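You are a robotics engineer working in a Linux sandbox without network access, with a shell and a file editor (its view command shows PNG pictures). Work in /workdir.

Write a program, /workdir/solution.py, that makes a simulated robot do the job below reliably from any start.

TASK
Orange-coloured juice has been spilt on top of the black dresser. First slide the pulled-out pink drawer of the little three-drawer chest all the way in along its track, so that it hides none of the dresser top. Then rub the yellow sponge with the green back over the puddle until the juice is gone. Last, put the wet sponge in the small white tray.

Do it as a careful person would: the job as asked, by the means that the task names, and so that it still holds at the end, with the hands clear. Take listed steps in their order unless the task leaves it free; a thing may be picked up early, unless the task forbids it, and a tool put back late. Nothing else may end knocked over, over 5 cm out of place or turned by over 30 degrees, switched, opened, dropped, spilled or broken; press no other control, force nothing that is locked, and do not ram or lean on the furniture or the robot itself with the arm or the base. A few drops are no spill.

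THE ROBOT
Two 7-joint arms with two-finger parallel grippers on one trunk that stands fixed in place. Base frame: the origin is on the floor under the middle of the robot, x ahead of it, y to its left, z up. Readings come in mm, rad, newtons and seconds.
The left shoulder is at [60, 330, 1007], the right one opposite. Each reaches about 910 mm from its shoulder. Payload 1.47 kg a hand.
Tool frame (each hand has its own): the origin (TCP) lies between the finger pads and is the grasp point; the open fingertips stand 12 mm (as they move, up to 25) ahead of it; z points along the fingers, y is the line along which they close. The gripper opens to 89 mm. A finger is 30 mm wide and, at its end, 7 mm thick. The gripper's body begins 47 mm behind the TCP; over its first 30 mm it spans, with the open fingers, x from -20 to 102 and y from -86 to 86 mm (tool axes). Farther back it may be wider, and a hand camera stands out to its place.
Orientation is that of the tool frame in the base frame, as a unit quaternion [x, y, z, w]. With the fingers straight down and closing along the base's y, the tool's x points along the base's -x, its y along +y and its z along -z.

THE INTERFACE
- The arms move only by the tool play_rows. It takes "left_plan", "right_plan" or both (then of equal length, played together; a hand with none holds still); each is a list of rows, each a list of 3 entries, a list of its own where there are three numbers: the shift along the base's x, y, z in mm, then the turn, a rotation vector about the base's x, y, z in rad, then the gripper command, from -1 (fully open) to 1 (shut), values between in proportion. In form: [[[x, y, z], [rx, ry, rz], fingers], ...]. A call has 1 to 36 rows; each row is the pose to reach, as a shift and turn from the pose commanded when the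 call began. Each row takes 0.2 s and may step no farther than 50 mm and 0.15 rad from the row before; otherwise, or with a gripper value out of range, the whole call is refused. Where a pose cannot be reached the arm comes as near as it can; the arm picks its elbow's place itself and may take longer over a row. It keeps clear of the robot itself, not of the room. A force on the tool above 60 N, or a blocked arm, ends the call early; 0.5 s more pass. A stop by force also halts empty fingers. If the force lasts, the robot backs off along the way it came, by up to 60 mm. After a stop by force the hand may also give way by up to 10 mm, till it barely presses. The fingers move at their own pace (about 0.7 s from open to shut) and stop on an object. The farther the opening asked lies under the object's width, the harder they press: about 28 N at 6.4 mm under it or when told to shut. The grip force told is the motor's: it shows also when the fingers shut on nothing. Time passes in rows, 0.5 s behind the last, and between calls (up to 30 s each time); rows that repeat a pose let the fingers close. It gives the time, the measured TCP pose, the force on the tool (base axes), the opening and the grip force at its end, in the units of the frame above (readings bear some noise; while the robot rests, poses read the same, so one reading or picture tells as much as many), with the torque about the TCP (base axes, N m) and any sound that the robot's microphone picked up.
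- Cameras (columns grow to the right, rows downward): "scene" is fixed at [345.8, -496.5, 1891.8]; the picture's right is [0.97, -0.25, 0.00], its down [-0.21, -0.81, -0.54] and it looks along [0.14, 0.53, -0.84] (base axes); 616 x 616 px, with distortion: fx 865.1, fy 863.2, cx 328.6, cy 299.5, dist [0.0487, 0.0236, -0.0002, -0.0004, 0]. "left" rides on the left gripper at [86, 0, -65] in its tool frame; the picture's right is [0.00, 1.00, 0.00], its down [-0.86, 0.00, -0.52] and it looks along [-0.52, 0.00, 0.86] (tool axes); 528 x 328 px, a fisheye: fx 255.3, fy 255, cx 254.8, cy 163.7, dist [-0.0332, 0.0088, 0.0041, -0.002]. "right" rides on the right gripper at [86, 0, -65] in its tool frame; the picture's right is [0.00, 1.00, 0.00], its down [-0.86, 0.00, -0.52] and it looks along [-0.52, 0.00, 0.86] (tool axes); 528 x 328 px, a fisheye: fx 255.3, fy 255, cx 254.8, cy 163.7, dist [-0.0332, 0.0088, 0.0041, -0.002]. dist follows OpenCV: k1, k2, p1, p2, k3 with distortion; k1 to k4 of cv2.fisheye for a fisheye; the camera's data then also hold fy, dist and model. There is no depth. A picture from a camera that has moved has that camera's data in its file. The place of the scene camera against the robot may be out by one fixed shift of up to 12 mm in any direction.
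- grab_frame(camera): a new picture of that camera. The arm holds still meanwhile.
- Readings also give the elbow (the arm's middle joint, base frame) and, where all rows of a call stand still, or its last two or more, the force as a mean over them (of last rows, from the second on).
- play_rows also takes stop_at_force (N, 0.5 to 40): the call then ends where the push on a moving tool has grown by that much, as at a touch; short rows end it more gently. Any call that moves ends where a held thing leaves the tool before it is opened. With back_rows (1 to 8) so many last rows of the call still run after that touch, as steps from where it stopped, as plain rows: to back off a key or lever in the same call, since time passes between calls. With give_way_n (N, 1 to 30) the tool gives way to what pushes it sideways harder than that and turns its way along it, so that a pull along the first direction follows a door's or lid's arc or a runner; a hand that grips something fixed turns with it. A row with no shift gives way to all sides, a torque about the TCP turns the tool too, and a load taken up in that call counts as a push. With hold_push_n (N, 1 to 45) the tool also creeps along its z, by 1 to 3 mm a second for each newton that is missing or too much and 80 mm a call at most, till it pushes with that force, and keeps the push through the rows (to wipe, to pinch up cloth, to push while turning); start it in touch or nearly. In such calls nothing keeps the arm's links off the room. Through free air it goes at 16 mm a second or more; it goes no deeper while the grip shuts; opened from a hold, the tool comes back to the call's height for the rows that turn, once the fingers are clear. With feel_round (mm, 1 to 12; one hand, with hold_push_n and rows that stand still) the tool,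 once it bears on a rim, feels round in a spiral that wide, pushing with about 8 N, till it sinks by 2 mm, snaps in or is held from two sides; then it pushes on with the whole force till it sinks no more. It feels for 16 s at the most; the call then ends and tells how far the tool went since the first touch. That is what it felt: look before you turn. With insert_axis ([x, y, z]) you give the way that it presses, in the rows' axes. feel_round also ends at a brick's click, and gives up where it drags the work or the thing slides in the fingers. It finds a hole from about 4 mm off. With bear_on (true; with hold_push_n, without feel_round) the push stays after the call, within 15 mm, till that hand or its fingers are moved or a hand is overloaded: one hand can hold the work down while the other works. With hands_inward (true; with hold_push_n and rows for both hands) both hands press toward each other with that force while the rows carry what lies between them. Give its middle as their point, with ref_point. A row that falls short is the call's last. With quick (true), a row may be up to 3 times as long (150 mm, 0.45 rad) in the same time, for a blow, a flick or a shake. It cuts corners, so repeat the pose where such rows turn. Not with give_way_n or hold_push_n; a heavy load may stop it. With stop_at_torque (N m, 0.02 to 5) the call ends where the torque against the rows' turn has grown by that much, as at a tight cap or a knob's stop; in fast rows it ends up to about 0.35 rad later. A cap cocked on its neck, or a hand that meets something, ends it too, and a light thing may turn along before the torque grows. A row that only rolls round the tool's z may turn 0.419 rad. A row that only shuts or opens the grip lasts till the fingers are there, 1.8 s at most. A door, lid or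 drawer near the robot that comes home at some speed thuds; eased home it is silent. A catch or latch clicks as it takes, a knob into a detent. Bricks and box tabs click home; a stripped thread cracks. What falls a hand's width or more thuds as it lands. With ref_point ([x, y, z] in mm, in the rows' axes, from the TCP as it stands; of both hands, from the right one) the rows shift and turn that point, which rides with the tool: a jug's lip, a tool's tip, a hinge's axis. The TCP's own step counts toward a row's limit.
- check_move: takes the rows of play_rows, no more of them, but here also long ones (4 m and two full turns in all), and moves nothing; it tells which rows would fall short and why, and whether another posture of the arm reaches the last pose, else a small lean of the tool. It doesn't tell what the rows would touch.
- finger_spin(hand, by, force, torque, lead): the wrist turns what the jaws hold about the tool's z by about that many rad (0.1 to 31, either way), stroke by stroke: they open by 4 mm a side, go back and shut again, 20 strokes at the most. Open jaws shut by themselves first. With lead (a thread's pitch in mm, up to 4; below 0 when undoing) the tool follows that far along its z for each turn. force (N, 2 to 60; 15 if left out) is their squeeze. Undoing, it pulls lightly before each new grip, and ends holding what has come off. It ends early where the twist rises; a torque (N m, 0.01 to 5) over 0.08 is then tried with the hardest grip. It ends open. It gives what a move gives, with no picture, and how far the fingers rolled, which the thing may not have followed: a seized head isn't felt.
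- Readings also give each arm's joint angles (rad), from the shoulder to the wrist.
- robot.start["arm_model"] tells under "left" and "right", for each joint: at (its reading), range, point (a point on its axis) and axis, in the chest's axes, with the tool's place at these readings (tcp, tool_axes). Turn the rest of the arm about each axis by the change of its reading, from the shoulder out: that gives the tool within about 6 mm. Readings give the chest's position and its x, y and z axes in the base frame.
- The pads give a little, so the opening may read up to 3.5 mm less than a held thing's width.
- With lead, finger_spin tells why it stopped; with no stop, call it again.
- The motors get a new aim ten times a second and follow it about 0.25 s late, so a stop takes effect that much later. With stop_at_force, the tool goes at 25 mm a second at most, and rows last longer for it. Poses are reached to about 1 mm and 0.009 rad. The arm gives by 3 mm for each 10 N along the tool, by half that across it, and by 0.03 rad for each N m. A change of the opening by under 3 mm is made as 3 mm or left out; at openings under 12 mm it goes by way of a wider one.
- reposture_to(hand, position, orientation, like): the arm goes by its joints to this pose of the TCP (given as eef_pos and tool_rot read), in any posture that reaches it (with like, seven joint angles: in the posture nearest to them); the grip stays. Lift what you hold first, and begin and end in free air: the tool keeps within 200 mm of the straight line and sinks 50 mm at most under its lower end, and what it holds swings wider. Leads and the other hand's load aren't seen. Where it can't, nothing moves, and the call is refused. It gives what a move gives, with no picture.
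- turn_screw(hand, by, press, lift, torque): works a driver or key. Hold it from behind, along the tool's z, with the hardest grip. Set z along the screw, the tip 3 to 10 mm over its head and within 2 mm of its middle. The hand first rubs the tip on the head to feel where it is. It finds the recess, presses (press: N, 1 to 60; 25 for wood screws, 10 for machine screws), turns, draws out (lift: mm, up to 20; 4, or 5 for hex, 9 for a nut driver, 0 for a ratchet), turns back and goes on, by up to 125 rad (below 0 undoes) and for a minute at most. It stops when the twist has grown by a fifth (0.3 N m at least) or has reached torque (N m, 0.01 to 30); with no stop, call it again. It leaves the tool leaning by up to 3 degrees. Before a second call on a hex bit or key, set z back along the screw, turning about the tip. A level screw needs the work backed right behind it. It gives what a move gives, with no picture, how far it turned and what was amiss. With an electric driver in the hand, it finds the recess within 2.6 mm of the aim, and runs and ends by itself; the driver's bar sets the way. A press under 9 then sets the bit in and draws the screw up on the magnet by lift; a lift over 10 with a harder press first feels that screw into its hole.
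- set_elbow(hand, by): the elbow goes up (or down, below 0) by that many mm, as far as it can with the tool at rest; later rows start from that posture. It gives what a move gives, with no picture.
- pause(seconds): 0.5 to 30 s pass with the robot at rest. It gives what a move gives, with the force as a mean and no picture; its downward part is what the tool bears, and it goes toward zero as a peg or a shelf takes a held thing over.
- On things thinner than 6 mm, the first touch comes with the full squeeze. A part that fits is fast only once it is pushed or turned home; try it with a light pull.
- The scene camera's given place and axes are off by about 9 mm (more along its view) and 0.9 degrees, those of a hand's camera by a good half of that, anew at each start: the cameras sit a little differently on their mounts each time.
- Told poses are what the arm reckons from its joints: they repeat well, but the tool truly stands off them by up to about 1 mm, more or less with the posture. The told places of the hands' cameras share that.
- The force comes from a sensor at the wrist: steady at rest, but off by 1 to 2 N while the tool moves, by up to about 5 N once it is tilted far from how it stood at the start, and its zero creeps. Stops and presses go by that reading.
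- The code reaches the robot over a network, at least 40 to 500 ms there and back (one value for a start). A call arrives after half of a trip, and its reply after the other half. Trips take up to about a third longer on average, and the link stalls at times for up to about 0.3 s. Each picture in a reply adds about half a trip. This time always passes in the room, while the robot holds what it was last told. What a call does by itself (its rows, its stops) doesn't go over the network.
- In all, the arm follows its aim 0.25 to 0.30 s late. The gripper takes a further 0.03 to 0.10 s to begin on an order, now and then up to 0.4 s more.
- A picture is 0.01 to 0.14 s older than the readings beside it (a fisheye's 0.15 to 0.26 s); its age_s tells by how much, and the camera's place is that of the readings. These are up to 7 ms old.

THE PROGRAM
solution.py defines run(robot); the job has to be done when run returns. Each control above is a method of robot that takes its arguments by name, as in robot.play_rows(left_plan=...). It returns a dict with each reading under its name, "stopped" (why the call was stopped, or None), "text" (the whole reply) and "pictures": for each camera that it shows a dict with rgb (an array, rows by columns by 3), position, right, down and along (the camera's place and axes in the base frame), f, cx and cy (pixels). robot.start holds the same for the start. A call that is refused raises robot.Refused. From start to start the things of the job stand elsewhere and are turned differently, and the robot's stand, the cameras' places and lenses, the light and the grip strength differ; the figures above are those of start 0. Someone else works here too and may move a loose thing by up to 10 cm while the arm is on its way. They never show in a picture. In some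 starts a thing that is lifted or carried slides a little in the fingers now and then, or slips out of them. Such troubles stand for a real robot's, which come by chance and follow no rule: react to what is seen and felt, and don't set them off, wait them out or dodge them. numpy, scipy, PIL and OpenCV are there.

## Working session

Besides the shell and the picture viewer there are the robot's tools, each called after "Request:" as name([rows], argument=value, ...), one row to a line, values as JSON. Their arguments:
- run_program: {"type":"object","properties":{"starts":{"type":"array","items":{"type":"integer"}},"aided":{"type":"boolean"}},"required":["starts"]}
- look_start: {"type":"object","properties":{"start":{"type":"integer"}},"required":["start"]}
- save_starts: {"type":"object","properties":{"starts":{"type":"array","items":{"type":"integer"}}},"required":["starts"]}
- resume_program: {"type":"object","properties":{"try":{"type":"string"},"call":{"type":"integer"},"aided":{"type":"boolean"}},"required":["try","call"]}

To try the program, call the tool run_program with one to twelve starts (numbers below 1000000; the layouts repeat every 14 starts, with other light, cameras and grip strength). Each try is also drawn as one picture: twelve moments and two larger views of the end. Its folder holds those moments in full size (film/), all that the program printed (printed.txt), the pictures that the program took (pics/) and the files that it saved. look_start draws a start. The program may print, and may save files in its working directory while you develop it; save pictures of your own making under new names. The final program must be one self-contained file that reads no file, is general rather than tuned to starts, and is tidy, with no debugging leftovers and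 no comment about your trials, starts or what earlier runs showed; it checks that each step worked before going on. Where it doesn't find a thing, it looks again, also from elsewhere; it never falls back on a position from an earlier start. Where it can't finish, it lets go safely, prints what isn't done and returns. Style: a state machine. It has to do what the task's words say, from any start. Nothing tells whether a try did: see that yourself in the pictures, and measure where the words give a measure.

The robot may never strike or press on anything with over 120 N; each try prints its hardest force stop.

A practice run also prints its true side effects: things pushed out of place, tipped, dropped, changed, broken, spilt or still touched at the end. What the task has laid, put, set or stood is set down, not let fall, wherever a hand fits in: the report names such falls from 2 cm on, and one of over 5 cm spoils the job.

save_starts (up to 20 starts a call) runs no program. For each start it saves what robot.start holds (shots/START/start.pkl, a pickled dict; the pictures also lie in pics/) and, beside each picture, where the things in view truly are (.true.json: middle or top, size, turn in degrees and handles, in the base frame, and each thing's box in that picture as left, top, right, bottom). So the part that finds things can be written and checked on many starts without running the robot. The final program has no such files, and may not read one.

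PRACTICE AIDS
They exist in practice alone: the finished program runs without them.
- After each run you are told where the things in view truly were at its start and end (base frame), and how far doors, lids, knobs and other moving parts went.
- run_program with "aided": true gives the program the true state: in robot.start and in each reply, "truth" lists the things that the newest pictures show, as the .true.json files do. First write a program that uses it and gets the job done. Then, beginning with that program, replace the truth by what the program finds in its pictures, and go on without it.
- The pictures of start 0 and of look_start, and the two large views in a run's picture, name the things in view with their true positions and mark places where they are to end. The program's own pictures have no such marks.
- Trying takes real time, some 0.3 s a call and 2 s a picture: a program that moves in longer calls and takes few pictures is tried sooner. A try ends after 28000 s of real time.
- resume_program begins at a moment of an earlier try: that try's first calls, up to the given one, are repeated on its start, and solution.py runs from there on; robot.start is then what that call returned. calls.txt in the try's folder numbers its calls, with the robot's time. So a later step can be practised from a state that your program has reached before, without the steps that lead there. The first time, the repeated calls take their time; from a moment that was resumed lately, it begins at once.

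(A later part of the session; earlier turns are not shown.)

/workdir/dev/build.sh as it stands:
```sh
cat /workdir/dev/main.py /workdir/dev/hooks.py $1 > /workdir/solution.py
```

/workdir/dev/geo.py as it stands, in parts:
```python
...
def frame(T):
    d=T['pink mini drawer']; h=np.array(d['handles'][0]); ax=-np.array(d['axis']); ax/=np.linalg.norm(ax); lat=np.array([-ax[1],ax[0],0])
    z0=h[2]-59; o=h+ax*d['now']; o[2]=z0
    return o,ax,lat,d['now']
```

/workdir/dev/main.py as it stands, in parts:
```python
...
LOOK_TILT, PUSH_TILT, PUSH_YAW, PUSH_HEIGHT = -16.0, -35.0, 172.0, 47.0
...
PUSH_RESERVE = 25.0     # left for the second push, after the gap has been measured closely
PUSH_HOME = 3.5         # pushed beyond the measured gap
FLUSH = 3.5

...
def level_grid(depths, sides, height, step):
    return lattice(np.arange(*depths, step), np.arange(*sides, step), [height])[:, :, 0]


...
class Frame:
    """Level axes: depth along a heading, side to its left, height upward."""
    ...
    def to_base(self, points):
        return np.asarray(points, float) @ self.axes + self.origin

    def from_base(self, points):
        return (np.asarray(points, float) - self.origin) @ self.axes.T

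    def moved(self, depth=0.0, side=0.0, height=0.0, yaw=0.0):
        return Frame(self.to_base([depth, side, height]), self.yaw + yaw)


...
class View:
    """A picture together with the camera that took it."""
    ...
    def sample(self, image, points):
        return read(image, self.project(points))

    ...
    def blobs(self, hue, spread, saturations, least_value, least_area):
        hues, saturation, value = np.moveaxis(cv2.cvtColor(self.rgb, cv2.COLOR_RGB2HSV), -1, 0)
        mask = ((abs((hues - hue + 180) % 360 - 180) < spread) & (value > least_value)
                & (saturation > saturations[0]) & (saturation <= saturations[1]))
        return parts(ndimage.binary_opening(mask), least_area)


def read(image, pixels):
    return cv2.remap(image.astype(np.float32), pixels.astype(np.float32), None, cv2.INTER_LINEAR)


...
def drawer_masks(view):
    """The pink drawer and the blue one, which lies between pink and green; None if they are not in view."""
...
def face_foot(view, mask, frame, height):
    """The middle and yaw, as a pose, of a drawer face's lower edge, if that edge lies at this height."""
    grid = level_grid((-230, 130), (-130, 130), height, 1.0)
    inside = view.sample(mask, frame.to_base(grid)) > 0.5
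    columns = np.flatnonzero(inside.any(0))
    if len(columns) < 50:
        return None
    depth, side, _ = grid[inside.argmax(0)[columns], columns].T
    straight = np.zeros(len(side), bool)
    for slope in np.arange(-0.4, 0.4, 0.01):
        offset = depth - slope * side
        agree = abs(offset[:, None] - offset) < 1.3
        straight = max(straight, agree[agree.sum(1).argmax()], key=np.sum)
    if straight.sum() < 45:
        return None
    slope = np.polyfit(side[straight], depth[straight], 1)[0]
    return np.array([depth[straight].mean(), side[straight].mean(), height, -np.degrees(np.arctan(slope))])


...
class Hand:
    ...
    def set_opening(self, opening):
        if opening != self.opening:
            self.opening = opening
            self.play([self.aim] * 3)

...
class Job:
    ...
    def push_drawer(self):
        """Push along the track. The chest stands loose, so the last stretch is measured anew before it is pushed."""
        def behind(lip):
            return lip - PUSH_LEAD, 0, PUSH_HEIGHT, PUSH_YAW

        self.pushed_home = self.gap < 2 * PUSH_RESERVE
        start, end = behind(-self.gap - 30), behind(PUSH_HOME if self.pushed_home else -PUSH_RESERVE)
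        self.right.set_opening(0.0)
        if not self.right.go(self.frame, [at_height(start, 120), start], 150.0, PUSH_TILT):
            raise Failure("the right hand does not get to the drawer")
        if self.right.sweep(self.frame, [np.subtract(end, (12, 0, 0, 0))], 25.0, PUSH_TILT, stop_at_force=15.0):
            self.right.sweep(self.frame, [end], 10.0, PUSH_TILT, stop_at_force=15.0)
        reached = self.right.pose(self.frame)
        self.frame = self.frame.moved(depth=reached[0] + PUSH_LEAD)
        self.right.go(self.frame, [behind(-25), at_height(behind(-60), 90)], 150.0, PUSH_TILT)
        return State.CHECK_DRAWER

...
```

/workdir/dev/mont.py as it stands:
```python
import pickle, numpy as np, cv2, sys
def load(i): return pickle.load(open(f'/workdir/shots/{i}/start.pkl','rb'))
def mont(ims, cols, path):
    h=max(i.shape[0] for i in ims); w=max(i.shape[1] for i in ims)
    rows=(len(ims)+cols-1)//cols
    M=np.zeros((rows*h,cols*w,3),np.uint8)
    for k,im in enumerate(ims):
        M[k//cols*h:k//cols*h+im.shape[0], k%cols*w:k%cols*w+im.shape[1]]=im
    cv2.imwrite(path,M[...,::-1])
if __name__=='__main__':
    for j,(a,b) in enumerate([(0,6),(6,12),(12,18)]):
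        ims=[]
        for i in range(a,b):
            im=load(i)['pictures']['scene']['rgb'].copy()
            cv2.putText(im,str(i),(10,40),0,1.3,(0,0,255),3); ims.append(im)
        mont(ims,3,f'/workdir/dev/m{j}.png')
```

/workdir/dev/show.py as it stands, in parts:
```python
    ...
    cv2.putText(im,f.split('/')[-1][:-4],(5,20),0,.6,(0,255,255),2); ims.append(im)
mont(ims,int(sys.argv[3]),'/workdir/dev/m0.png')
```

Request:
run_program(starts=[100,101])

```text
start 100: the program ran to its end; ended at 61 s after 29 calls; force stops 0; side effects: none; picture: runs/012_start100/film.png
truly, at the start (base frame, mm): pink mini drawer middle [570.0, -232.0, 900.0], slid to 112.4 (shut 0.0, open 120.0); sponge middle [692.0, 147.0, 889.0]; drip tray middle [547.0, 184.0, 885.0], turned -108.0 degrees; lashes box middle [526.0, 321.0, 903.0], turned -74.0 degrees; hair clip jaw middle [670.0, -231.0, 1165.0], turned to -0.0 degrees (shut 0.0, open 24.0); hair clip middle [682.0, -230.0, 1165.0], turned -80.0 degrees; hair clip jaw middle [520.0, -230.0, 893.0], turned to -0.0 degrees (shut 0.0, open 24.0); hair clip middle [532.0, -230.0, 893.0], turned -84.0 degrees; hairpin tin lid middle [699.0, -231.0, 1152.0], turned to -0.0 degrees (shut 0.0, open 110.0); hairpin tin middle [699.0, -231.0, 1123.0], turned -96.0 degrees; receipt pad middle [699.0, -235.0, 1099.0], turned -85.0 degrees; green mini drawer middle [683.0, -235.0, 1046.0], slid to 0.0 (shut 0.0, open 120.0); cold cream jar lid middle [608.0, 384.0, 926.0], turned -87.0 degrees; gold choker middle [521.0, 425.0, 878.0], turned -92.0 degrees; cold cream jar middle [608.0, 384.0, 901.0], turned -87.0 degrees; bangle middle [606.0, -233.0, 893.0], turned -92.0 degrees
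truly, at the end (base frame, mm): pink mini drawer middle [694.0, -235.0, 900.0], slid to 0.0 (shut 0.0, open 120.0); sponge middle [692.0, 147.0, 889.0]; drip tray middle [547.0, 184.0, 885.0], turned -108.0 degrees; lashes box middle [526.0, 321.0, 903.0], turned -74.0 degrees; cold cream jar lid middle [608.0, 384.0, 926.0], turned -87.0 degrees; gold choker middle [521.0, 425.0, 878.0], turned -92.0 degrees; cold cream jar middle [608.0, 384.0, 901.0], turned -87.0 degrees; bead bracelet middle [522.0, 443.0, 888.0], turned -92.0 degrees; perfume bottle cap middle [712.0, 352.0, 988.0], turned -89.0 degrees; hair serum bottle cap middle [767.0, 168.0, 1044.0], turned -94.0 degrees; eyeshadow palette lid middle [600.0, 471.0, 918.0], turned to -0.0 degrees (shut 0.0, open 110.0); hair clip jaw middle [678.0, -231.0, 1165.0], turned to -0.0 degrees (shut 0.0, open 24.0); eyeshadow palette middle [601.0, 471.0, 910.0], turned -88.0 degrees; perfume bottle middle [712.0, 352.0, 931.0], turned -89.0 degrees; eyeshadow palette lid middle [600.0, 473.0, 902.0], turned to -0.0 degrees (shut 0.0, open 110.0); hair clip middle [690.0, -230.0, 1165.0], turned -80.0 degrees
truly, parts that move: pink mini drawer slides from 0 (shut) to 120 (open) mm: 112.4 at the start, -0 to 112.4 on the way, 0 at the end; hair clip jaw turns from 0 (shut) to 24 (open) degrees: -0 at the start, -0 to -0 on the way, -0 at the end; hair clip jaw turns from 0 (shut) to 24 (open) degrees: -0 at the start, -0 to -0 on the way, -0 at the end; hairpin tin lid turns from 0 (shut) to 110 (open) degrees: -0 at the start, -0 to -0 on the way, -0 at the end; green mini drawer slides from 0 (shut) to 120 (open) mm: 0 at the start, 0 to 0.2 on the way, 0.2 at the end; blue mini drawer slides from 0 (shut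) to 120 (open) mm: 0 at the start, 0 to 0 on the way, 0 at the end; hair clip jaw turns from 0 (shut) to 24 (open) degrees: -0 at the start, -0 to -0 on the way, -0 at the end; hair clip jaw turns from 0 (shut) to 24 (open) degrees: -0 at the start, -0 to -0 on the way, -0 at the end
fich@0 medr@7 pudr@11 chdr@26 pudr@28 chdr@41 pudr@43 Giving up: the drawer does not slide in.
Not done: the pink drawer is not shut; the juice is not all gone; the sponge is not in the tray.

start 101: the program ran to its end; ended at 57 s after 29 calls; force stops 0; side effects: none; picture: runs/012_start101/film.png
truly, at the start (base frame, mm): pink mini drawer middle [609.0, -290.0, 893.0], slid to 116.0 (shut 0.0, open 120.0); sponge middle [706.0, -44.0, 882.0]; drip tray middle [607.0, 120.0, 878.0], turned -100.0 degrees; hair clip jaw middle [559.0, -286.0, 886.0], turned to -0.0 degrees (shut 0.0, open 24.0); hair clip middle [571.0, -287.0, 886.0], turned -86.0 degrees; bangle middle [645.0, -293.0, 886.0], turned -95.0 degrees; hair clip jaw middle [712.0, -293.0, 1158.0], turned to -0.0 degrees (shut 0.0, open 24.0); lashes box middle [592.0, 264.0, 896.0], turned -76.0 degrees; green mini drawer middle [725.0, -298.0, 1039.0], slid to 0.0 (shut 0.0, open 120.0); hair clip middle [724.0, -293.0, 1158.0], turned -82.0 degrees; receipt pad middle [741.0, -299.0, 1092.0], turned -87.0 degrees; hairpin tin middle [741.0, -295.0, 1116.0], turned -98.0 degrees; blue mini drawer middle [725.0, -298.0, 966.0], slid to 0.0 (shut 0.0, open 120.0); hairpin tin lid middle [741.0, -295.0, 1145.0], turned to -0.0 degrees (shut 0.0, open 110.0); mini drawer chest middle [742.0, -299.0, 978.0], turned -94.0 degrees; bangle middle [761.0, -301.0, 961.0], turned -90.0 degrees
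truly, at the end (base frame, mm): pink mini drawer middle [737.0, -299.0, 893.0], slid to 0.0 (shut 0.0, open 120.0); sponge middle [706.0, -44.0, 882.0]; drip tray middle [607.0, 120.0, 878.0], turned -100.0 degrees; lashes box middle [592.0, 264.0, 896.0], turned -76.0 degrees; gold choker middle [591.0, 368.0, 871.0], turned -94.0 degrees; bead bracelet middle [593.0, 386.0, 881.0], turned -94.0 degrees; cold cream jar lid middle [676.0, 323.0, 919.0], turned -89.0 degrees; cold cream jar middle [676.0, 323.0, 894.0], turned -89.0 degrees; lip gloss cap middle [622.0, 482.0, 946.0], turned -94.0 degrees; eyeshadow palette lid middle [672.0, 410.0, 911.0], turned to -0.0 degrees (shut 0.0, open 110.0); lip gloss cap middle [594.0, 512.0, 946.0], turned -94.0 degrees; hair clip jaw middle [723.0, -294.0, 1158.0], turned to -0.0 degrees (shut 0.0, open 24.0); eyeshadow palette middle [673.0, 410.0, 903.0], turned -90.0 degrees; eyeshadow palette lid middle [672.0, 412.0, 895.0], turned to -0.0 degrees (shut 0.0, open 110.0); perfume bottle cap middle [779.0, 287.0, 981.0], turned -92.0 degrees; eyeshadow palette middle [673.0, 412.0, 887.0], turned -94.0 degrees
truly, parts that move: pink mini drawer slides from 0 (shut) to 120 (open) mm: 116 at the start, -0 to 116 on the way, 0 at the end; hair clip jaw turns from 0 (shut) to 24 (open) degrees: -0 at the start, -0 to -0 on the way, -0 at the end; hair clip jaw turns from 0 (shut) to 24 (open) degrees: -0 at the start, -0 to -0 on the way, -0 at the end; green mini drawer slides from 0 (shut) to 120 (open) mm: 0 at the start, 0 to 0 on the way, 0 at the end; blue mini drawer slides from 0 (shut) to 120 (open) mm: 0 at the start, 0 to 0 on the way, 0 at the end; hairpin tin lid turns from 0 (shut) to 110 (open) degrees: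 -0 at the start, -0 to -0 on the way, -0 at the end; hair clip jaw turns from 0 (shut) to 24 (open) degrees: -0 at the start, -0 to -0 on the way, -0 at the end; ring box lid turns from 0 (shut) to 110 (open) degrees: -0 at the start, -0 to -0 on the way, -0 at the end
fich@0 medr@6 pudr@10 chdr@25 pudr@27 chdr@38 pudr@40 Giving up: the drawer does not slide in.
Not done: the pink drawer is not shut; the juice is not all gone; the sponge is not in the tray.
```

```bash
cd /workdir; ls runs/012_start100; cut -c1-150 runs/012_start100/log.txt; grep -E "gap|frame|camera" runs/012_start101/log.txt; cat > dev/rv.py <<'E'
import sys; sys.path.insert(0,'/workdir/dev')
import pickle, glob
from main import *
from mont import mont
np.set_printoptions(precision=1,suppress=True,linewidth=200)
def looks(run):
    out=[]
    for f in sorted(glob.glob(f'/workdir/runs/{run}/**/look*.pkl',recursive=True)):
        d=pickle.load(open(f,'rb')); v=View.__new__(View); v.__dict__=d['view']; v.rgb=v.rgb.astype(np.float32); d['view']=v
        d['frame']=d['frame'] and Frame(*d['frame']); d['n']=int(f[-6:-4]); d['run']=f.split('/')[3]; out.append(d)
    return out
def img(d,g=.8):
    im=np.ascontiguousarray((255*d['view'].rgb**g).astype(np.uint8)); cv2.putText(im,f"{d['run'][9:]} {d['n']} {d['state']}",(5,16),0,.5,(0,255,255),1); return im
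if __name__=='__main__':
    L=looks(sys.argv[1])
    if len(sys.argv)>2: L=[d for d in L if d['state'] in sys.argv[2:] or str(d['n']) in sys.argv[2:]]
    mont([img(d) for d in L],3,'/workdir/dev/m0.png')
E
python3 - <<'E'
import sys; sys.path.insert(0,'/workdir/dev')
from rv import *
ims=[]
for d in looks('012*'):
    if d['state']=='check_drawer':
        im=img(d); 
        for m,c in zip(drawer_masks(d['view']),((255,255,0),(0,255,255))): im[m&~ndimage.binary_erosion(m)]=c
        ims.append(cv2.resize(im[90:240,190:360],None,fx=3,fy=3,interpolation=cv2.INTER_NEAREST))
mont(ims,3,'/workdir/dev/m0.png')
E
```

```text
calls.txt
film
film.png
log.txt
look01.pkl
look02.pkl
look03.pkl
look04.pkl
look05.pkl
look06.pkl
pics
printed.txt
solution.py
find_chest 0.0 None
  l t=6.6 aim [ 390.  200. 1130.] yaw -10 off [ 0.1  0.4 -0.3] re 0.005 F [-0.1 -0.1 -0.2] w 88.9 0.0 q [ 0.1 -0.9  0.2  2.5  0.2  1.   0.1]  
    look 1
      climb ([5.  1.2 3. ],0.84)
      camera_error ([5.  1.2 3. ],0.84)
      crossing [ 607.5 -224.9  987.2]
measure_drawer 6.6 F[ 601.5 -224.9  875.2]0.0
  r t=9.1 aim [-265.   -0.  235.] yaw 170 off [ 0.3  0.8 -0.1] re 0.003 F [-0.1  0.1 -0.2] w 88.9 0.0 q [ 0.9 -0.8 -0.3  2.3 -0.4  1.5 -2.2]  
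    look 2
  r t=11.3 aim [-130.   -0.  215.] yaw 170 off [ 0.2 -0.5 -0.6] re 0.003 F [0.1 0.1 0. ] w 88.9 0.0 q [ 1.  -0.5 -0.5  2.1 -0.4  1.2 -2.4]  
    look 3
      drawer_frame F[ 487.8 -227.5  875.9]-1.1
      drawer_gap 117.04
push_drawer 11.3 F[ 604.8 -229.8  875.9]-1.1
  r t=13.9 aim [-133.4    2.2  214.3] yaw 171 off [ 0.  -0.5 -0.5] re 0.003 F [ 0.  -0.1  0. ] w 0.0 23.0 q [ 1.  -0.5 -0.5  2.1 -0.4  1.2 -2.4]  
  r t=16.4 aim [-168.    0.   47.] yaw 172 off [0.2 0.3 0.2] re 0.002 F [ 0.2  0.  -0.2] w 0.0 22.7 q [ 0.7 -0.5 -0.4  2.8 -1.1  0.5 -1.8]  
  r t=22.2 aim [-58.   0.  47.] yaw 172 off [-0.3  0.2 -0.2] re 0.002 F [ 0.2  0.1 -0.3] w 0.0 23.6 q [ 0.7 -0.1 -0.5  2.5 -1.   0.3 -1.9]  
  r t=24.5 aim [-46.   0.  47.] yaw 172 off [ 0.  -0.2  0.1] re 0.002 F [-0.1  0.2 -0.1] w 0.0 22.8 q [ 0.7 -0.1 -0.5  2.4 -0.9  0.3 -2. ]  
  r t=26.3 aim [-81.   0.  90.] yaw 172 off [-0.2 -0.4 -0.4] re 0.002 F [ 0.3 -0.1 -0.4] w 0.0 22.5 q [ 0.8 -0.4 -0.5  2.6 -0.9  0.5 -2. ]  
check_drawer 26.3 F[ 579.8 -229.3  875.9]-1.1
  r t=28.4 aim [-80.   0. 270.] yaw 170 off [ 0.1 -0.   0.3] re 0.003 F [ 0.1 -0.2 -0.2] w 88.9 0.0 q [ 1.  -0.3 -0.5  1.9 -0.3  1.3 -2.5]  
    look 4
      drawer_gap 20.19
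push_drawer 28.4 F[ 600.  -229.7  875.9]-1.1
  r t=30.7 aim [-100.2   -0.   270. ] yaw 170 off [ 0.1 -0.   0. ] re 0.003 F [ 0.3 -0.2 -0.2] w 0.0 22.7 q [ 1.  -0.3 -0.5  1.9 -0.3  1.3 -2.5]  
  r t=33.7 aim [-71.2   0.   47. ] yaw 172 off [ 0.  -0.3  0.3] re 0.003 F [ 0.  -0.2  0. ] w 0.0 22.6 q [ 0.7 -0.2 -0.5  2.5 -1.   0.3 -1.9]  
  r t=36.6 aim [-29.5  -0.   47. ] yaw 172 off [ 0.3 -0.2  0. ] re 0.003 F [-0.1  0.  -0.2] w 0.0 23.0 q [ 0.8 -0.  -0.6  2.4 -0.9  0.3 -2. ]  
  r t=39.0 aim [-17.5  -0.   47. ] yaw 172 off [-1.8  0.3  0.6] re 0.005 F [-5.6  0.4  1.8] w 0.0 22.9 q [ 0.7  0.  -0.6  2.4 -0.8  0.3 -2.1]  
  r t=40.7 aim [-81.   0.  90.] yaw 172 off [-0.2  0.1  0. ] re 0.003 F [ 0.   0.  -0.5] w 0.0 22.3 q [ 0.8 -0.3 -0.5  2.5 -0.9  0.5 -2. ]  
check_drawer 40.7 F[ 603.5 -229.8  875.9]-1.1
  r t=42.9 aim [-80.   0. 270.] yaw 170 off [0.3 0.1 0.1] re 0.004 F [ 0.3  0.  -0.1] w 88.9 0.0 q [ 1.  -0.2 -0.6  1.8 -0.3  1.3 -2.5]  
    look 5
      drawer_gap 4.30
push_drawer 42.9 F[ 607.8 -229.8  875.9]-1.1
  r t=45.1 aim [-84.3   0.  270. ] yaw 170 off [ 0.4 -0.  -0.1] re 0.004 F [0.1 0.  0.2] w 0.0 19.9 q [ 1.  -0.2 -0.6  1.8 -0.3  1.3 -2.5]  
  r t=48.1 aim [-55.3   0.   47. ] yaw 172 off [0.1 0.2 0.3] re 0.004 F [ 0.1 -0.1  0.1] w 0.0 19.8 q [ 0.8 -0.1 -0.6  2.5 -0.9  0.3 -2. ]  
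  r t=50.5 aim [-29.5  -0.   47. ] yaw 172 off [ 0.1 -0.1 -0.5] re 0.004 F [ 0.  -0.1 -0.3] w 0.0 19.4 q [ 0.8  0.  -0.6  2.4 -0.8  0.3 -2.1]  
  r t=52.8 aim [-17.5  -0.   47. ] yaw 172 off [-3.4  0.5  0.6] re 0.008 F [-9.3 -0.8  2. ] w 0.0 20.0 q [ 0.8  0.  -0.6  2.4 -0.8  0.3 -2.1]  
  r t=54.6 aim [-81.   0.  90.] yaw 172 off [0.3 0.4 0.4] re 0.005 F [ 0.3 -0.1 -0.1] w 0.0 19.5 q [ 0.8 -0.3 -0.5  2.5 -0.9  0.5 -2. ]  
check_drawer 54.6 F[ 611.3 -229.9  875.9]-1.1
  r t=56.7 aim [-80.   0. 270.] yaw 170 off [-0.1  0.4  0.6] re 0.005 F [ 0.1  0.  -0.1] w 88.9 0.1 q [ 1.  -0.2 -0.6  1.8 -0.3  1.3 -2.5]  
    look 6
      drawer_gap 4.14
  r t=60.6 aim [-277.2 -205.6  254.1] yaw 171 off [-0.1  0.2  0.1] re 0.003 F [ 0.1 -0.1  0. ] w 88.9 0.0 q [ 0.8 -1.2 -0.5  2.3 -0.7  1.7 -2.6]  
      camera_error ([ 0.   3.9 -1.8],0.77)
      drawer_frame F[ 526.7 -287.3  864.1]-3.9
      drawer_gap 122.06
      drawer_gap 19.44
      drawer_gap 5.61
      drawer_gap 5.23
```

View /workdir/dev/m0.png

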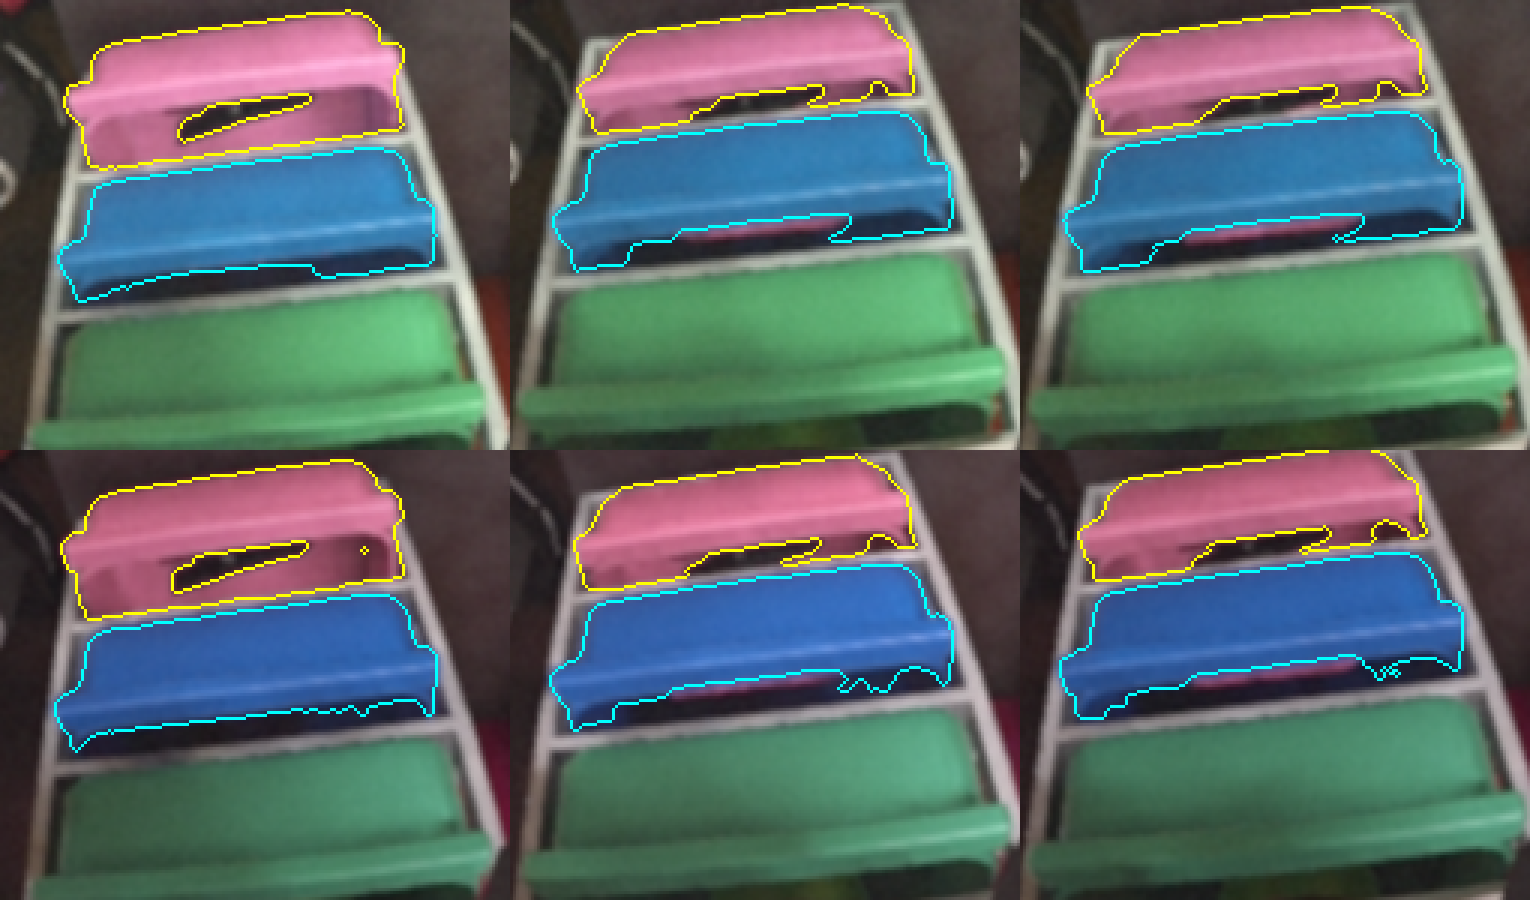

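```bash
cd /workdir; cat > dev/t8.py <<'E'
import sys; sys.path.insert(0,'/workdir/dev')
from rv import *
from geo import truth, frame
np.set_printoptions(precision=2)
def refine(view,frame,foot):
    g=level_grid((-8,8.1),(-35,35),0,.5)
    c=view.sample(view.rgb,frame.moved(*foot).to_base(g)).mean(1); c=c-c.mean(1,keepdims=True)
    s=np.linalg.norm(np.gradient(c,axis=0),axis=1); return g[s.argmax(),0,0]
for run,i in(('012_start100',2),('012_start101',3)):
    L=looks(run); F=L[4]['frame']
    for d in L[1:]:
        v=d['view']; m=drawer_masks(v); gr=max(v.blobs(142,20,(.33,1),.3,60),key=np.sum)
        f=[face_foot(v,k,F,8+73*j) for j,k in enumerate([*m,gr])]
        r=[refine(v,F,x) for x in f]
        print(run,d['n'],'eye',F.from_base(v.eye),'feet',np.array([x[0] for x in f]),'yaw',np.array([x[3] for x in f]),'ref',r,'gap %.1f'%(f[1][0]+r[1]-f[0][0]-r[0]))
# front elevation of the shut chest
ims=[]
for run in('012_start100','012_start101'):
    L=looks(run); F=L[4]['frame']
    for d in (L[1],L[2],L[4]):
        H,S=np.meshgrid(np.arange(230,-10,-.4),np.arange(95,-95,-.4),indexing='ij'); v=d['view']
        im=(255*v.sample(v.rgb,F.to_base(np.stack([0*H+3,S,H],-1)))**.8).astype(np.uint8)
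        for h in (8,59,81,132,154,205): im[int((230-h)/.4),::4]=255
        ims.append(im)
mont(ims,3,'dev/m0.png')
E
python3 dev/t8.py
```

```text
012_start100 2 eye [-367.05   15.37  271.91] feet [-110.79    6.15    4.95] yaw [ 0.2   0.09 -0.05] ref [np.float64(1.0), np.float64(-1.0), np.float64(3.0)] gap 114.9
012_start100 3 eye [-231.85   16.76  251.81] feet [-110.71    6.87    7.81] yaw [0.06 0.93 2.74] ref [np.float64(0.5), np.float64(-2.0), np.float64(0.0)] gap 115.1
012_start100 4 eye [-203.34   16.62  308.51] feet [-14.23   6.07   5.72] yaw [ 0.    0.24 -0.01] ref [np.float64(1.0), np.float64(-2.0), np.float64(-1.0)] gap 17.3
012_start100 5 eye [-179.45   17.1   308.11] feet [ 6.64 10.94 10.59] yaw [-0.13 -0.4  -0.39] ref [np.float64(2.0), np.float64(-1.5), np.float64(-0.5)] gap 0.8
012_start100 6 eye [-171.96   17.94  308.61] feet [13.02 17.12 16.47] yaw [-0.6  -0.29 -0.4 ] ref [np.float64(2.0), np.float64(-1.5), np.float64(-0.5)] gap 0.6
012_start101 2 eye [-380.07  -15.03  283.6 ] feet [-114.99    7.07   11.64] yaw [0.32 0.11 3.29] ref [np.float64(1.0), np.float64(-1.5), np.float64(-2.5)] gap 119.6
012_start101 3 eye [-244.96   -6.17  264.2 ] feet [-115.01    9.76   13.21] yaw [0.02 3.88 2.48] ref [np.float64(0.5), np.float64(-3.0), np.float64(-2.5)] gap 121.3
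012_start101 4 eye [-203.11   16.61  308.5 ] feet [-13.57   5.88   7.65] yaw [0.17 0.51 2.36] ref [np.float64(0.5), np.float64(-2.0), np.float64(-1.5)] gap 17.0
012_start101 5 eye [-180.22   17.56  307.9 ] feet [ 7.13 12.74 14.5 ] yaw [0.   0.35 0.59] ref [np.float64(2.0), np.float64(-1.5), np.float64(-1.5)] gap 2.1
012_start101 6 eye [-170.55   16.81  308.2 ] feet [11.69 16.96 18.7 ] yaw [0.1  0.44 0.31] ref [np.float64(1.5), np.float64(-1.5), np.float64(-1.0)] gap 2.3
```

View /workdir/dev/m0.png

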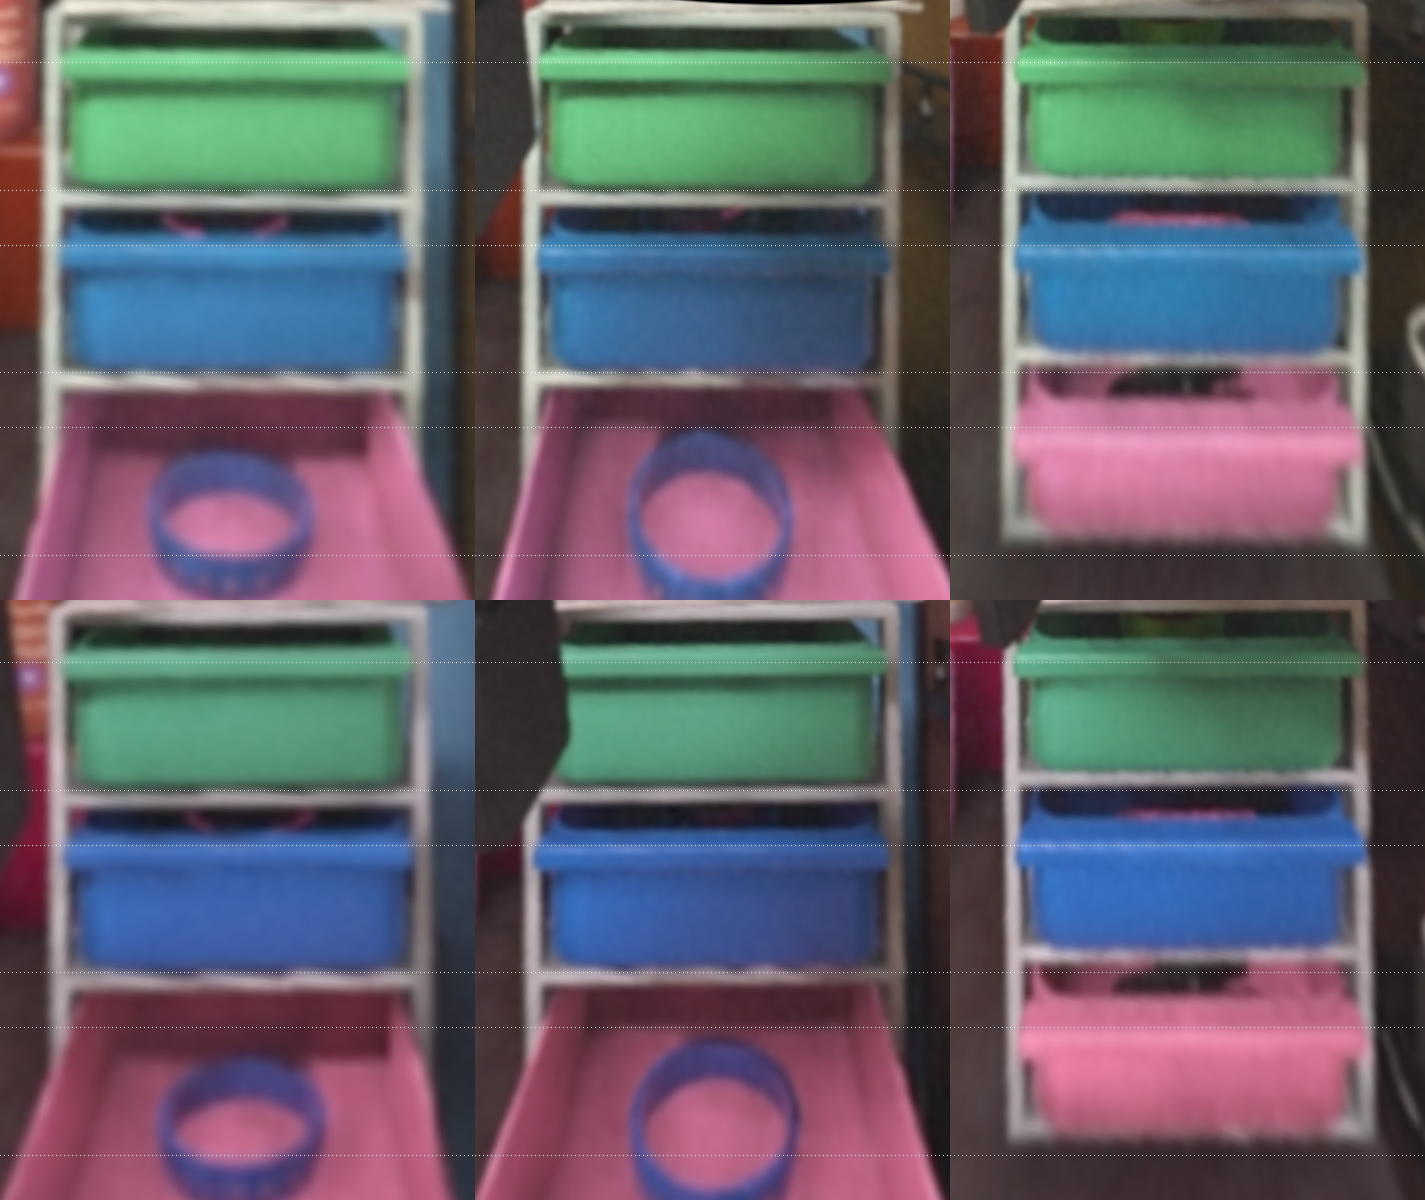

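```bash
cd /workdir; python3 - <<'E'
s=open('dev/main.py').read()
s=s.replace('''    return np.array([depth[straight].mean(), side[straight].mean(), height, -np.degrees(np.arctan(slope))])
''','''    foot = np.array([depth[straight].mean(), side[straight].mean(), height, -np.degrees(np.arctan(slope))])
    strip = level_grid((-6, 6), (-35, 35), 0, 0.5)
    colours = view.sample(view.rgb, frame.moved(*foot).to_base(strip)).mean(1)
    change = np.linalg.norm(np.gradient(colours - colours.mean(1, keepdims=True), axis=0), axis=1)
    foot[0] += strip[change.argmax(), 0, 0]
    return foot
''')
s=s.replace("PUSH_HOME = 3.5 ","PUSH_HOME = 3.0 ").replace("FLUSH = 3.5","FLUSH = 4.5")
s=s.replace("[end], 10.0, PUSH_TILT, stop_at_force=15.0)","[end], 10.0, PUSH_TILT, stop_at_force=3.0)")
s=s.replace("        self.right.set_opening(0.0)\n","        self.right.opening = 0.0\n")
open('dev/main.py','w').write(s)
E
sh dev/build.sh
```

```text
(no output)
```

Request:
run_program(starts=[100,101])

```text
start 100: the program ran to its end; ended at 192 s after 91 calls; force stops 0; side effects: none; picture: runs/013_start100/film.png
truly, at the start (base frame, mm): pink mini drawer middle [570.0, -232.0, 900.0], slid to 112.4 (shut 0.0, open 120.0); sponge middle [692.0, 147.0, 889.0]; drip tray middle [547.0, 184.0, 885.0], turned -108.0 degrees; lashes box middle [526.0, 321.0, 903.0], turned -74.0 degrees; hair clip jaw middle [670.0, -231.0, 1165.0], turned to -0.0 degrees (shut 0.0, open 24.0); hair clip middle [682.0, -230.0, 1165.0], turned -80.0 degrees; hair clip jaw middle [520.0, -230.0, 893.0], turned to -0.0 degrees (shut 0.0, open 24.0); hair clip middle [532.0, -230.0, 893.0], turned -84.0 degrees; hairpin tin lid middle [699.0, -231.0, 1152.0], turned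 to -0.0 degrees (shut 0.0, open 110.0); hairpin tin middle [699.0, -231.0, 1123.0], turned -96.0 degrees; receipt pad middle [699.0, -235.0, 1099.0], turned -85.0 degrees; green mini drawer middle [683.0, -235.0, 1046.0], slid to 0.0 (shut 0.0, open 120.0); cold cream jar lid middle [608.0, 384.0, 926.0], turned -87.0 degrees; gold choker middle [521.0, 425.0, 878.0], turned -92.0 degrees; cold cream jar middle [608.0, 384.0, 901.0], turned -87.0 degrees; bangle middle [606.0, -233.0, 893.0], turned -92.0 degrees
truly, at the end (base frame, mm): pink mini drawer middle [684.0, -235.0, 900.0], slid to -0.0 (shut 0.0, open 120.0); sponge middle [544.0, 181.0, 893.0]; drip tray middle [547.0, 184.0, 885.0], turned -108.0 degrees; lashes box middle [526.0, 321.0, 903.0], turned -74.0 degrees; cold cream jar lid middle [608.0, 384.0, 926.0], turned -87.0 degrees; gold choker middle [521.0, 425.0, 878.0], turned -92.0 degrees; cold cream jar middle [608.0, 384.0, 901.0], turned -87.0 degrees; bead bracelet middle [522.0, 443.0, 888.0], turned -92.0 degrees; hair clip jaw middle [633.0, -233.0, 1039.0], turned to -0.0 degrees (shut 0.0, open 24.0); perfume bottle cap middle [712.0, 352.0, 988.0], turned -89.0 degrees; hair clip middle [646.0, -233.0, 1039.0], turned -87.0 degrees; hair serum bottle cap middle [767.0, 168.0, 1044.0], turned -94.0 degrees; hair clip jaw middle [670.0, -231.0, 1165.0], turned to -0.0 degrees (shut 0.0, open 24.0); eyeshadow palette lid middle [600.0, 471.0, 918.0], turned to -0.0 degrees (shut 0.0, open 110.0); hair clip middle [682.0, -230.0, 1165.0], turned -80.0 degrees; eyeshadow palette middle [601.0, 471.0, 910.0], turned -88.0 degrees
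truly, parts that move: pink mini drawer slides from 0 (shut) to 120 (open) mm: 112.4 at the start, 0 to 112.4 on the way, -0 at the end; hair clip jaw turns from 0 (shut) to 24 (open) degrees: -0 at the start, -0 to -0 on the way, -0 at the end; hair clip jaw turns from 0 (shut) to 24 (open) degrees: -0 at the start, -0 to -0 on the way, -0 at the end; hairpin tin lid turns from 0 (shut) to 110 (open) degrees: -0 at the start, -0 to -0 on the way, -0 at the end; green mini drawer slides from 0 (shut) to 120 (open) mm: 0 at the start, 0 to 0 on the way, 0 at the end; blue mini drawer slides from 0 (shut) to 120 (open) mm: 0 at the start, 0 to 0 on the way, 0 at the end; hair clip jaw turns from 0 (shut) to 24 (open) degrees: -0 at the start, -0 to -0 on the way, -0 at the end; hair clip jaw turns from 0 (shut) to 24 (open) degrees: -0 at the start, -0 to -0 on the way, -0 at the end
fich@0 medr@7 pudr@12 chdr@24 pudr@26 chdr@36 su@41 apsp@44 slsp@46 su@58 apsp@62 slsp@65 su@75 apsp@80 grsp@82 chju@95 ru@98 chju@126(0.607) ru@128 chju@157(0.043) aptr@159 laintr@167 Giving up: the sponge is not to be seen.
Not done: the sponge is not in the tray.

start 101: the program ran to its end; ended at 253 s after 135 calls; force stops 0; side effects: none; picture: runs/013_start101/film.png
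truly, at the start (base frame, mm): pink mini drawer middle [609.0, -290.0, 893.0], slid to 116.0 (shut 0.0, open 120.0); sponge middle [706.0, -44.0, 882.0]; drip tray middle [607.0, 120.0, 878.0], turned -100.0 degrees; hair clip jaw middle [559.0, -286.0, 886.0], turned to -0.0 degrees (shut 0.0, open 24.0); hair clip middle [571.0, -287.0, 886.0], turned -86.0 degrees; bangle middle [645.0, -293.0, 886.0], turned -95.0 degrees; hair clip jaw middle [712.0, -293.0, 1158.0], turned to -0.0 degrees (shut 0.0, open 24.0); lashes box middle [592.0, 264.0, 896.0], turned -76.0 degrees; green mini drawer middle [725.0, -298.0, 1039.0], slid to 0.0 (shut 0.0, open 120.0); hair clip middle [724.0, -293.0, 1158.0], turned -82.0 degrees; receipt pad middle [741.0, -299.0, 1092.0], turned -87.0 degrees; hairpin tin middle [741.0, -295.0, 1116.0], turned -98.0 degrees; blue mini drawer middle [725.0, -298.0, 966.0], slid to 0.0 (shut 0.0, open 120.0); hairpin tin lid middle [741.0, -295.0, 1145.0], turned to -0.0 degrees (shut 0.0, open 110.0); mini drawer chest middle [742.0, -299.0, 978.0], turned -94.0 degrees; bangle middle [761.0, -301.0, 961.0], turned -90.0 degrees
truly, at the end (base frame, mm): pink mini drawer middle [728.0, -298.0, 893.0], slid to 0.0 (shut 0.0, open 120.0); sponge middle [608.0, 124.0, 886.0]; drip tray middle [607.0, 120.0, 878.0], turned -100.0 degrees; lashes box middle [592.0, 264.0, 896.0], turned -76.0 degrees; gold choker middle [591.0, 368.0, 871.0], turned -94.0 degrees; bead bracelet middle [593.0, 386.0, 881.0], turned -94.0 degrees; cold cream jar lid middle [676.0, 323.0, 919.0], turned -89.0 degrees; hair clip jaw middle [678.0, -294.0, 1032.0], turned to -0.0 degrees (shut 0.0, open 24.0); cold cream jar middle [676.0, 323.0, 894.0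], turned -89.0 degrees; lip gloss cap middle [622.0, 482.0, 946.0], turned -94.0 degrees; hair clip jaw middle [715.0, -294.0, 1158.0], turned to -0.0 degrees (shut 0.0, open 24.0); hair clip jaw middle [678.0, -293.0, 959.0], turned to -0.0 degrees (shut 0.0, open 24.0); eyeshadow palette lid middle [672.0, 410.0, 911.0], turned to -0.0 degrees (shut 0.0, open 110.0); lip gloss cap middle [594.0, 512.0, 946.0], turned -94.0 degrees; eyeshadow palette middle [673.0, 410.0, 903.0], turned -90.0 degrees; hair clip middle [727.0, -293.0, 1158.0], turned -82.0 degrees
truly, parts that move: pink mini drawer slides from 0 (shut) to 120 (open) mm: 116 at the start, 0 to 116 on the way, 0 at the end; hair clip jaw turns from 0 (shut) to 24 (open) degrees: -0 at the start, -0 to -0 on the way, -0 at the end; hair clip jaw turns from 0 (shut) to 24 (open) degrees: -0 at the start, -0 to -0 on the way, -0 at the end; green mini drawer slides from 0 (shut) to 120 (open) mm: 0 at the start, 0 to 0 on the way, 0 at the end; blue mini drawer slides from 0 (shut) to 120 (open) mm: 0 at the start, 0 to 0 on the way, 0 at the end; hairpin tin lid turns from 0 (shut) to 110 (open) degrees: -0 at the start, -0 to -0 on the way, -0 at the end; hair clip jaw turns from 0 (shut) to 24 (open) degrees: -0 at the start, -0 to -0 on the way, -0 at the end; ring box lid turns from 0 (shut) to 110 (open) degrees: -0 at the start, -0 to -0 on the way, -0 at the end
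fich@0 medr@6 pudr@10 chdr@22 pudr@25 chdr@34 su@38 apsp@41 apsp@44 grsp@45 chju@56 lego@58 su@66 apsp@70 apsp@72 grsp@73 chju@85 lego@86 su@94 apsp@98 apsp@101 grsp@102 chju@114 ru@115 chju@143(0.658) ru@145 chju@172(0.000) lego@174 su@182 apsp@186 apsp@188 grsp@190 chju@202(0.000) lego@203 su@211 apsp@214 grsp@217 chju@228(0.028) aptr@230 laintr@237 su@243 The job is done.
```

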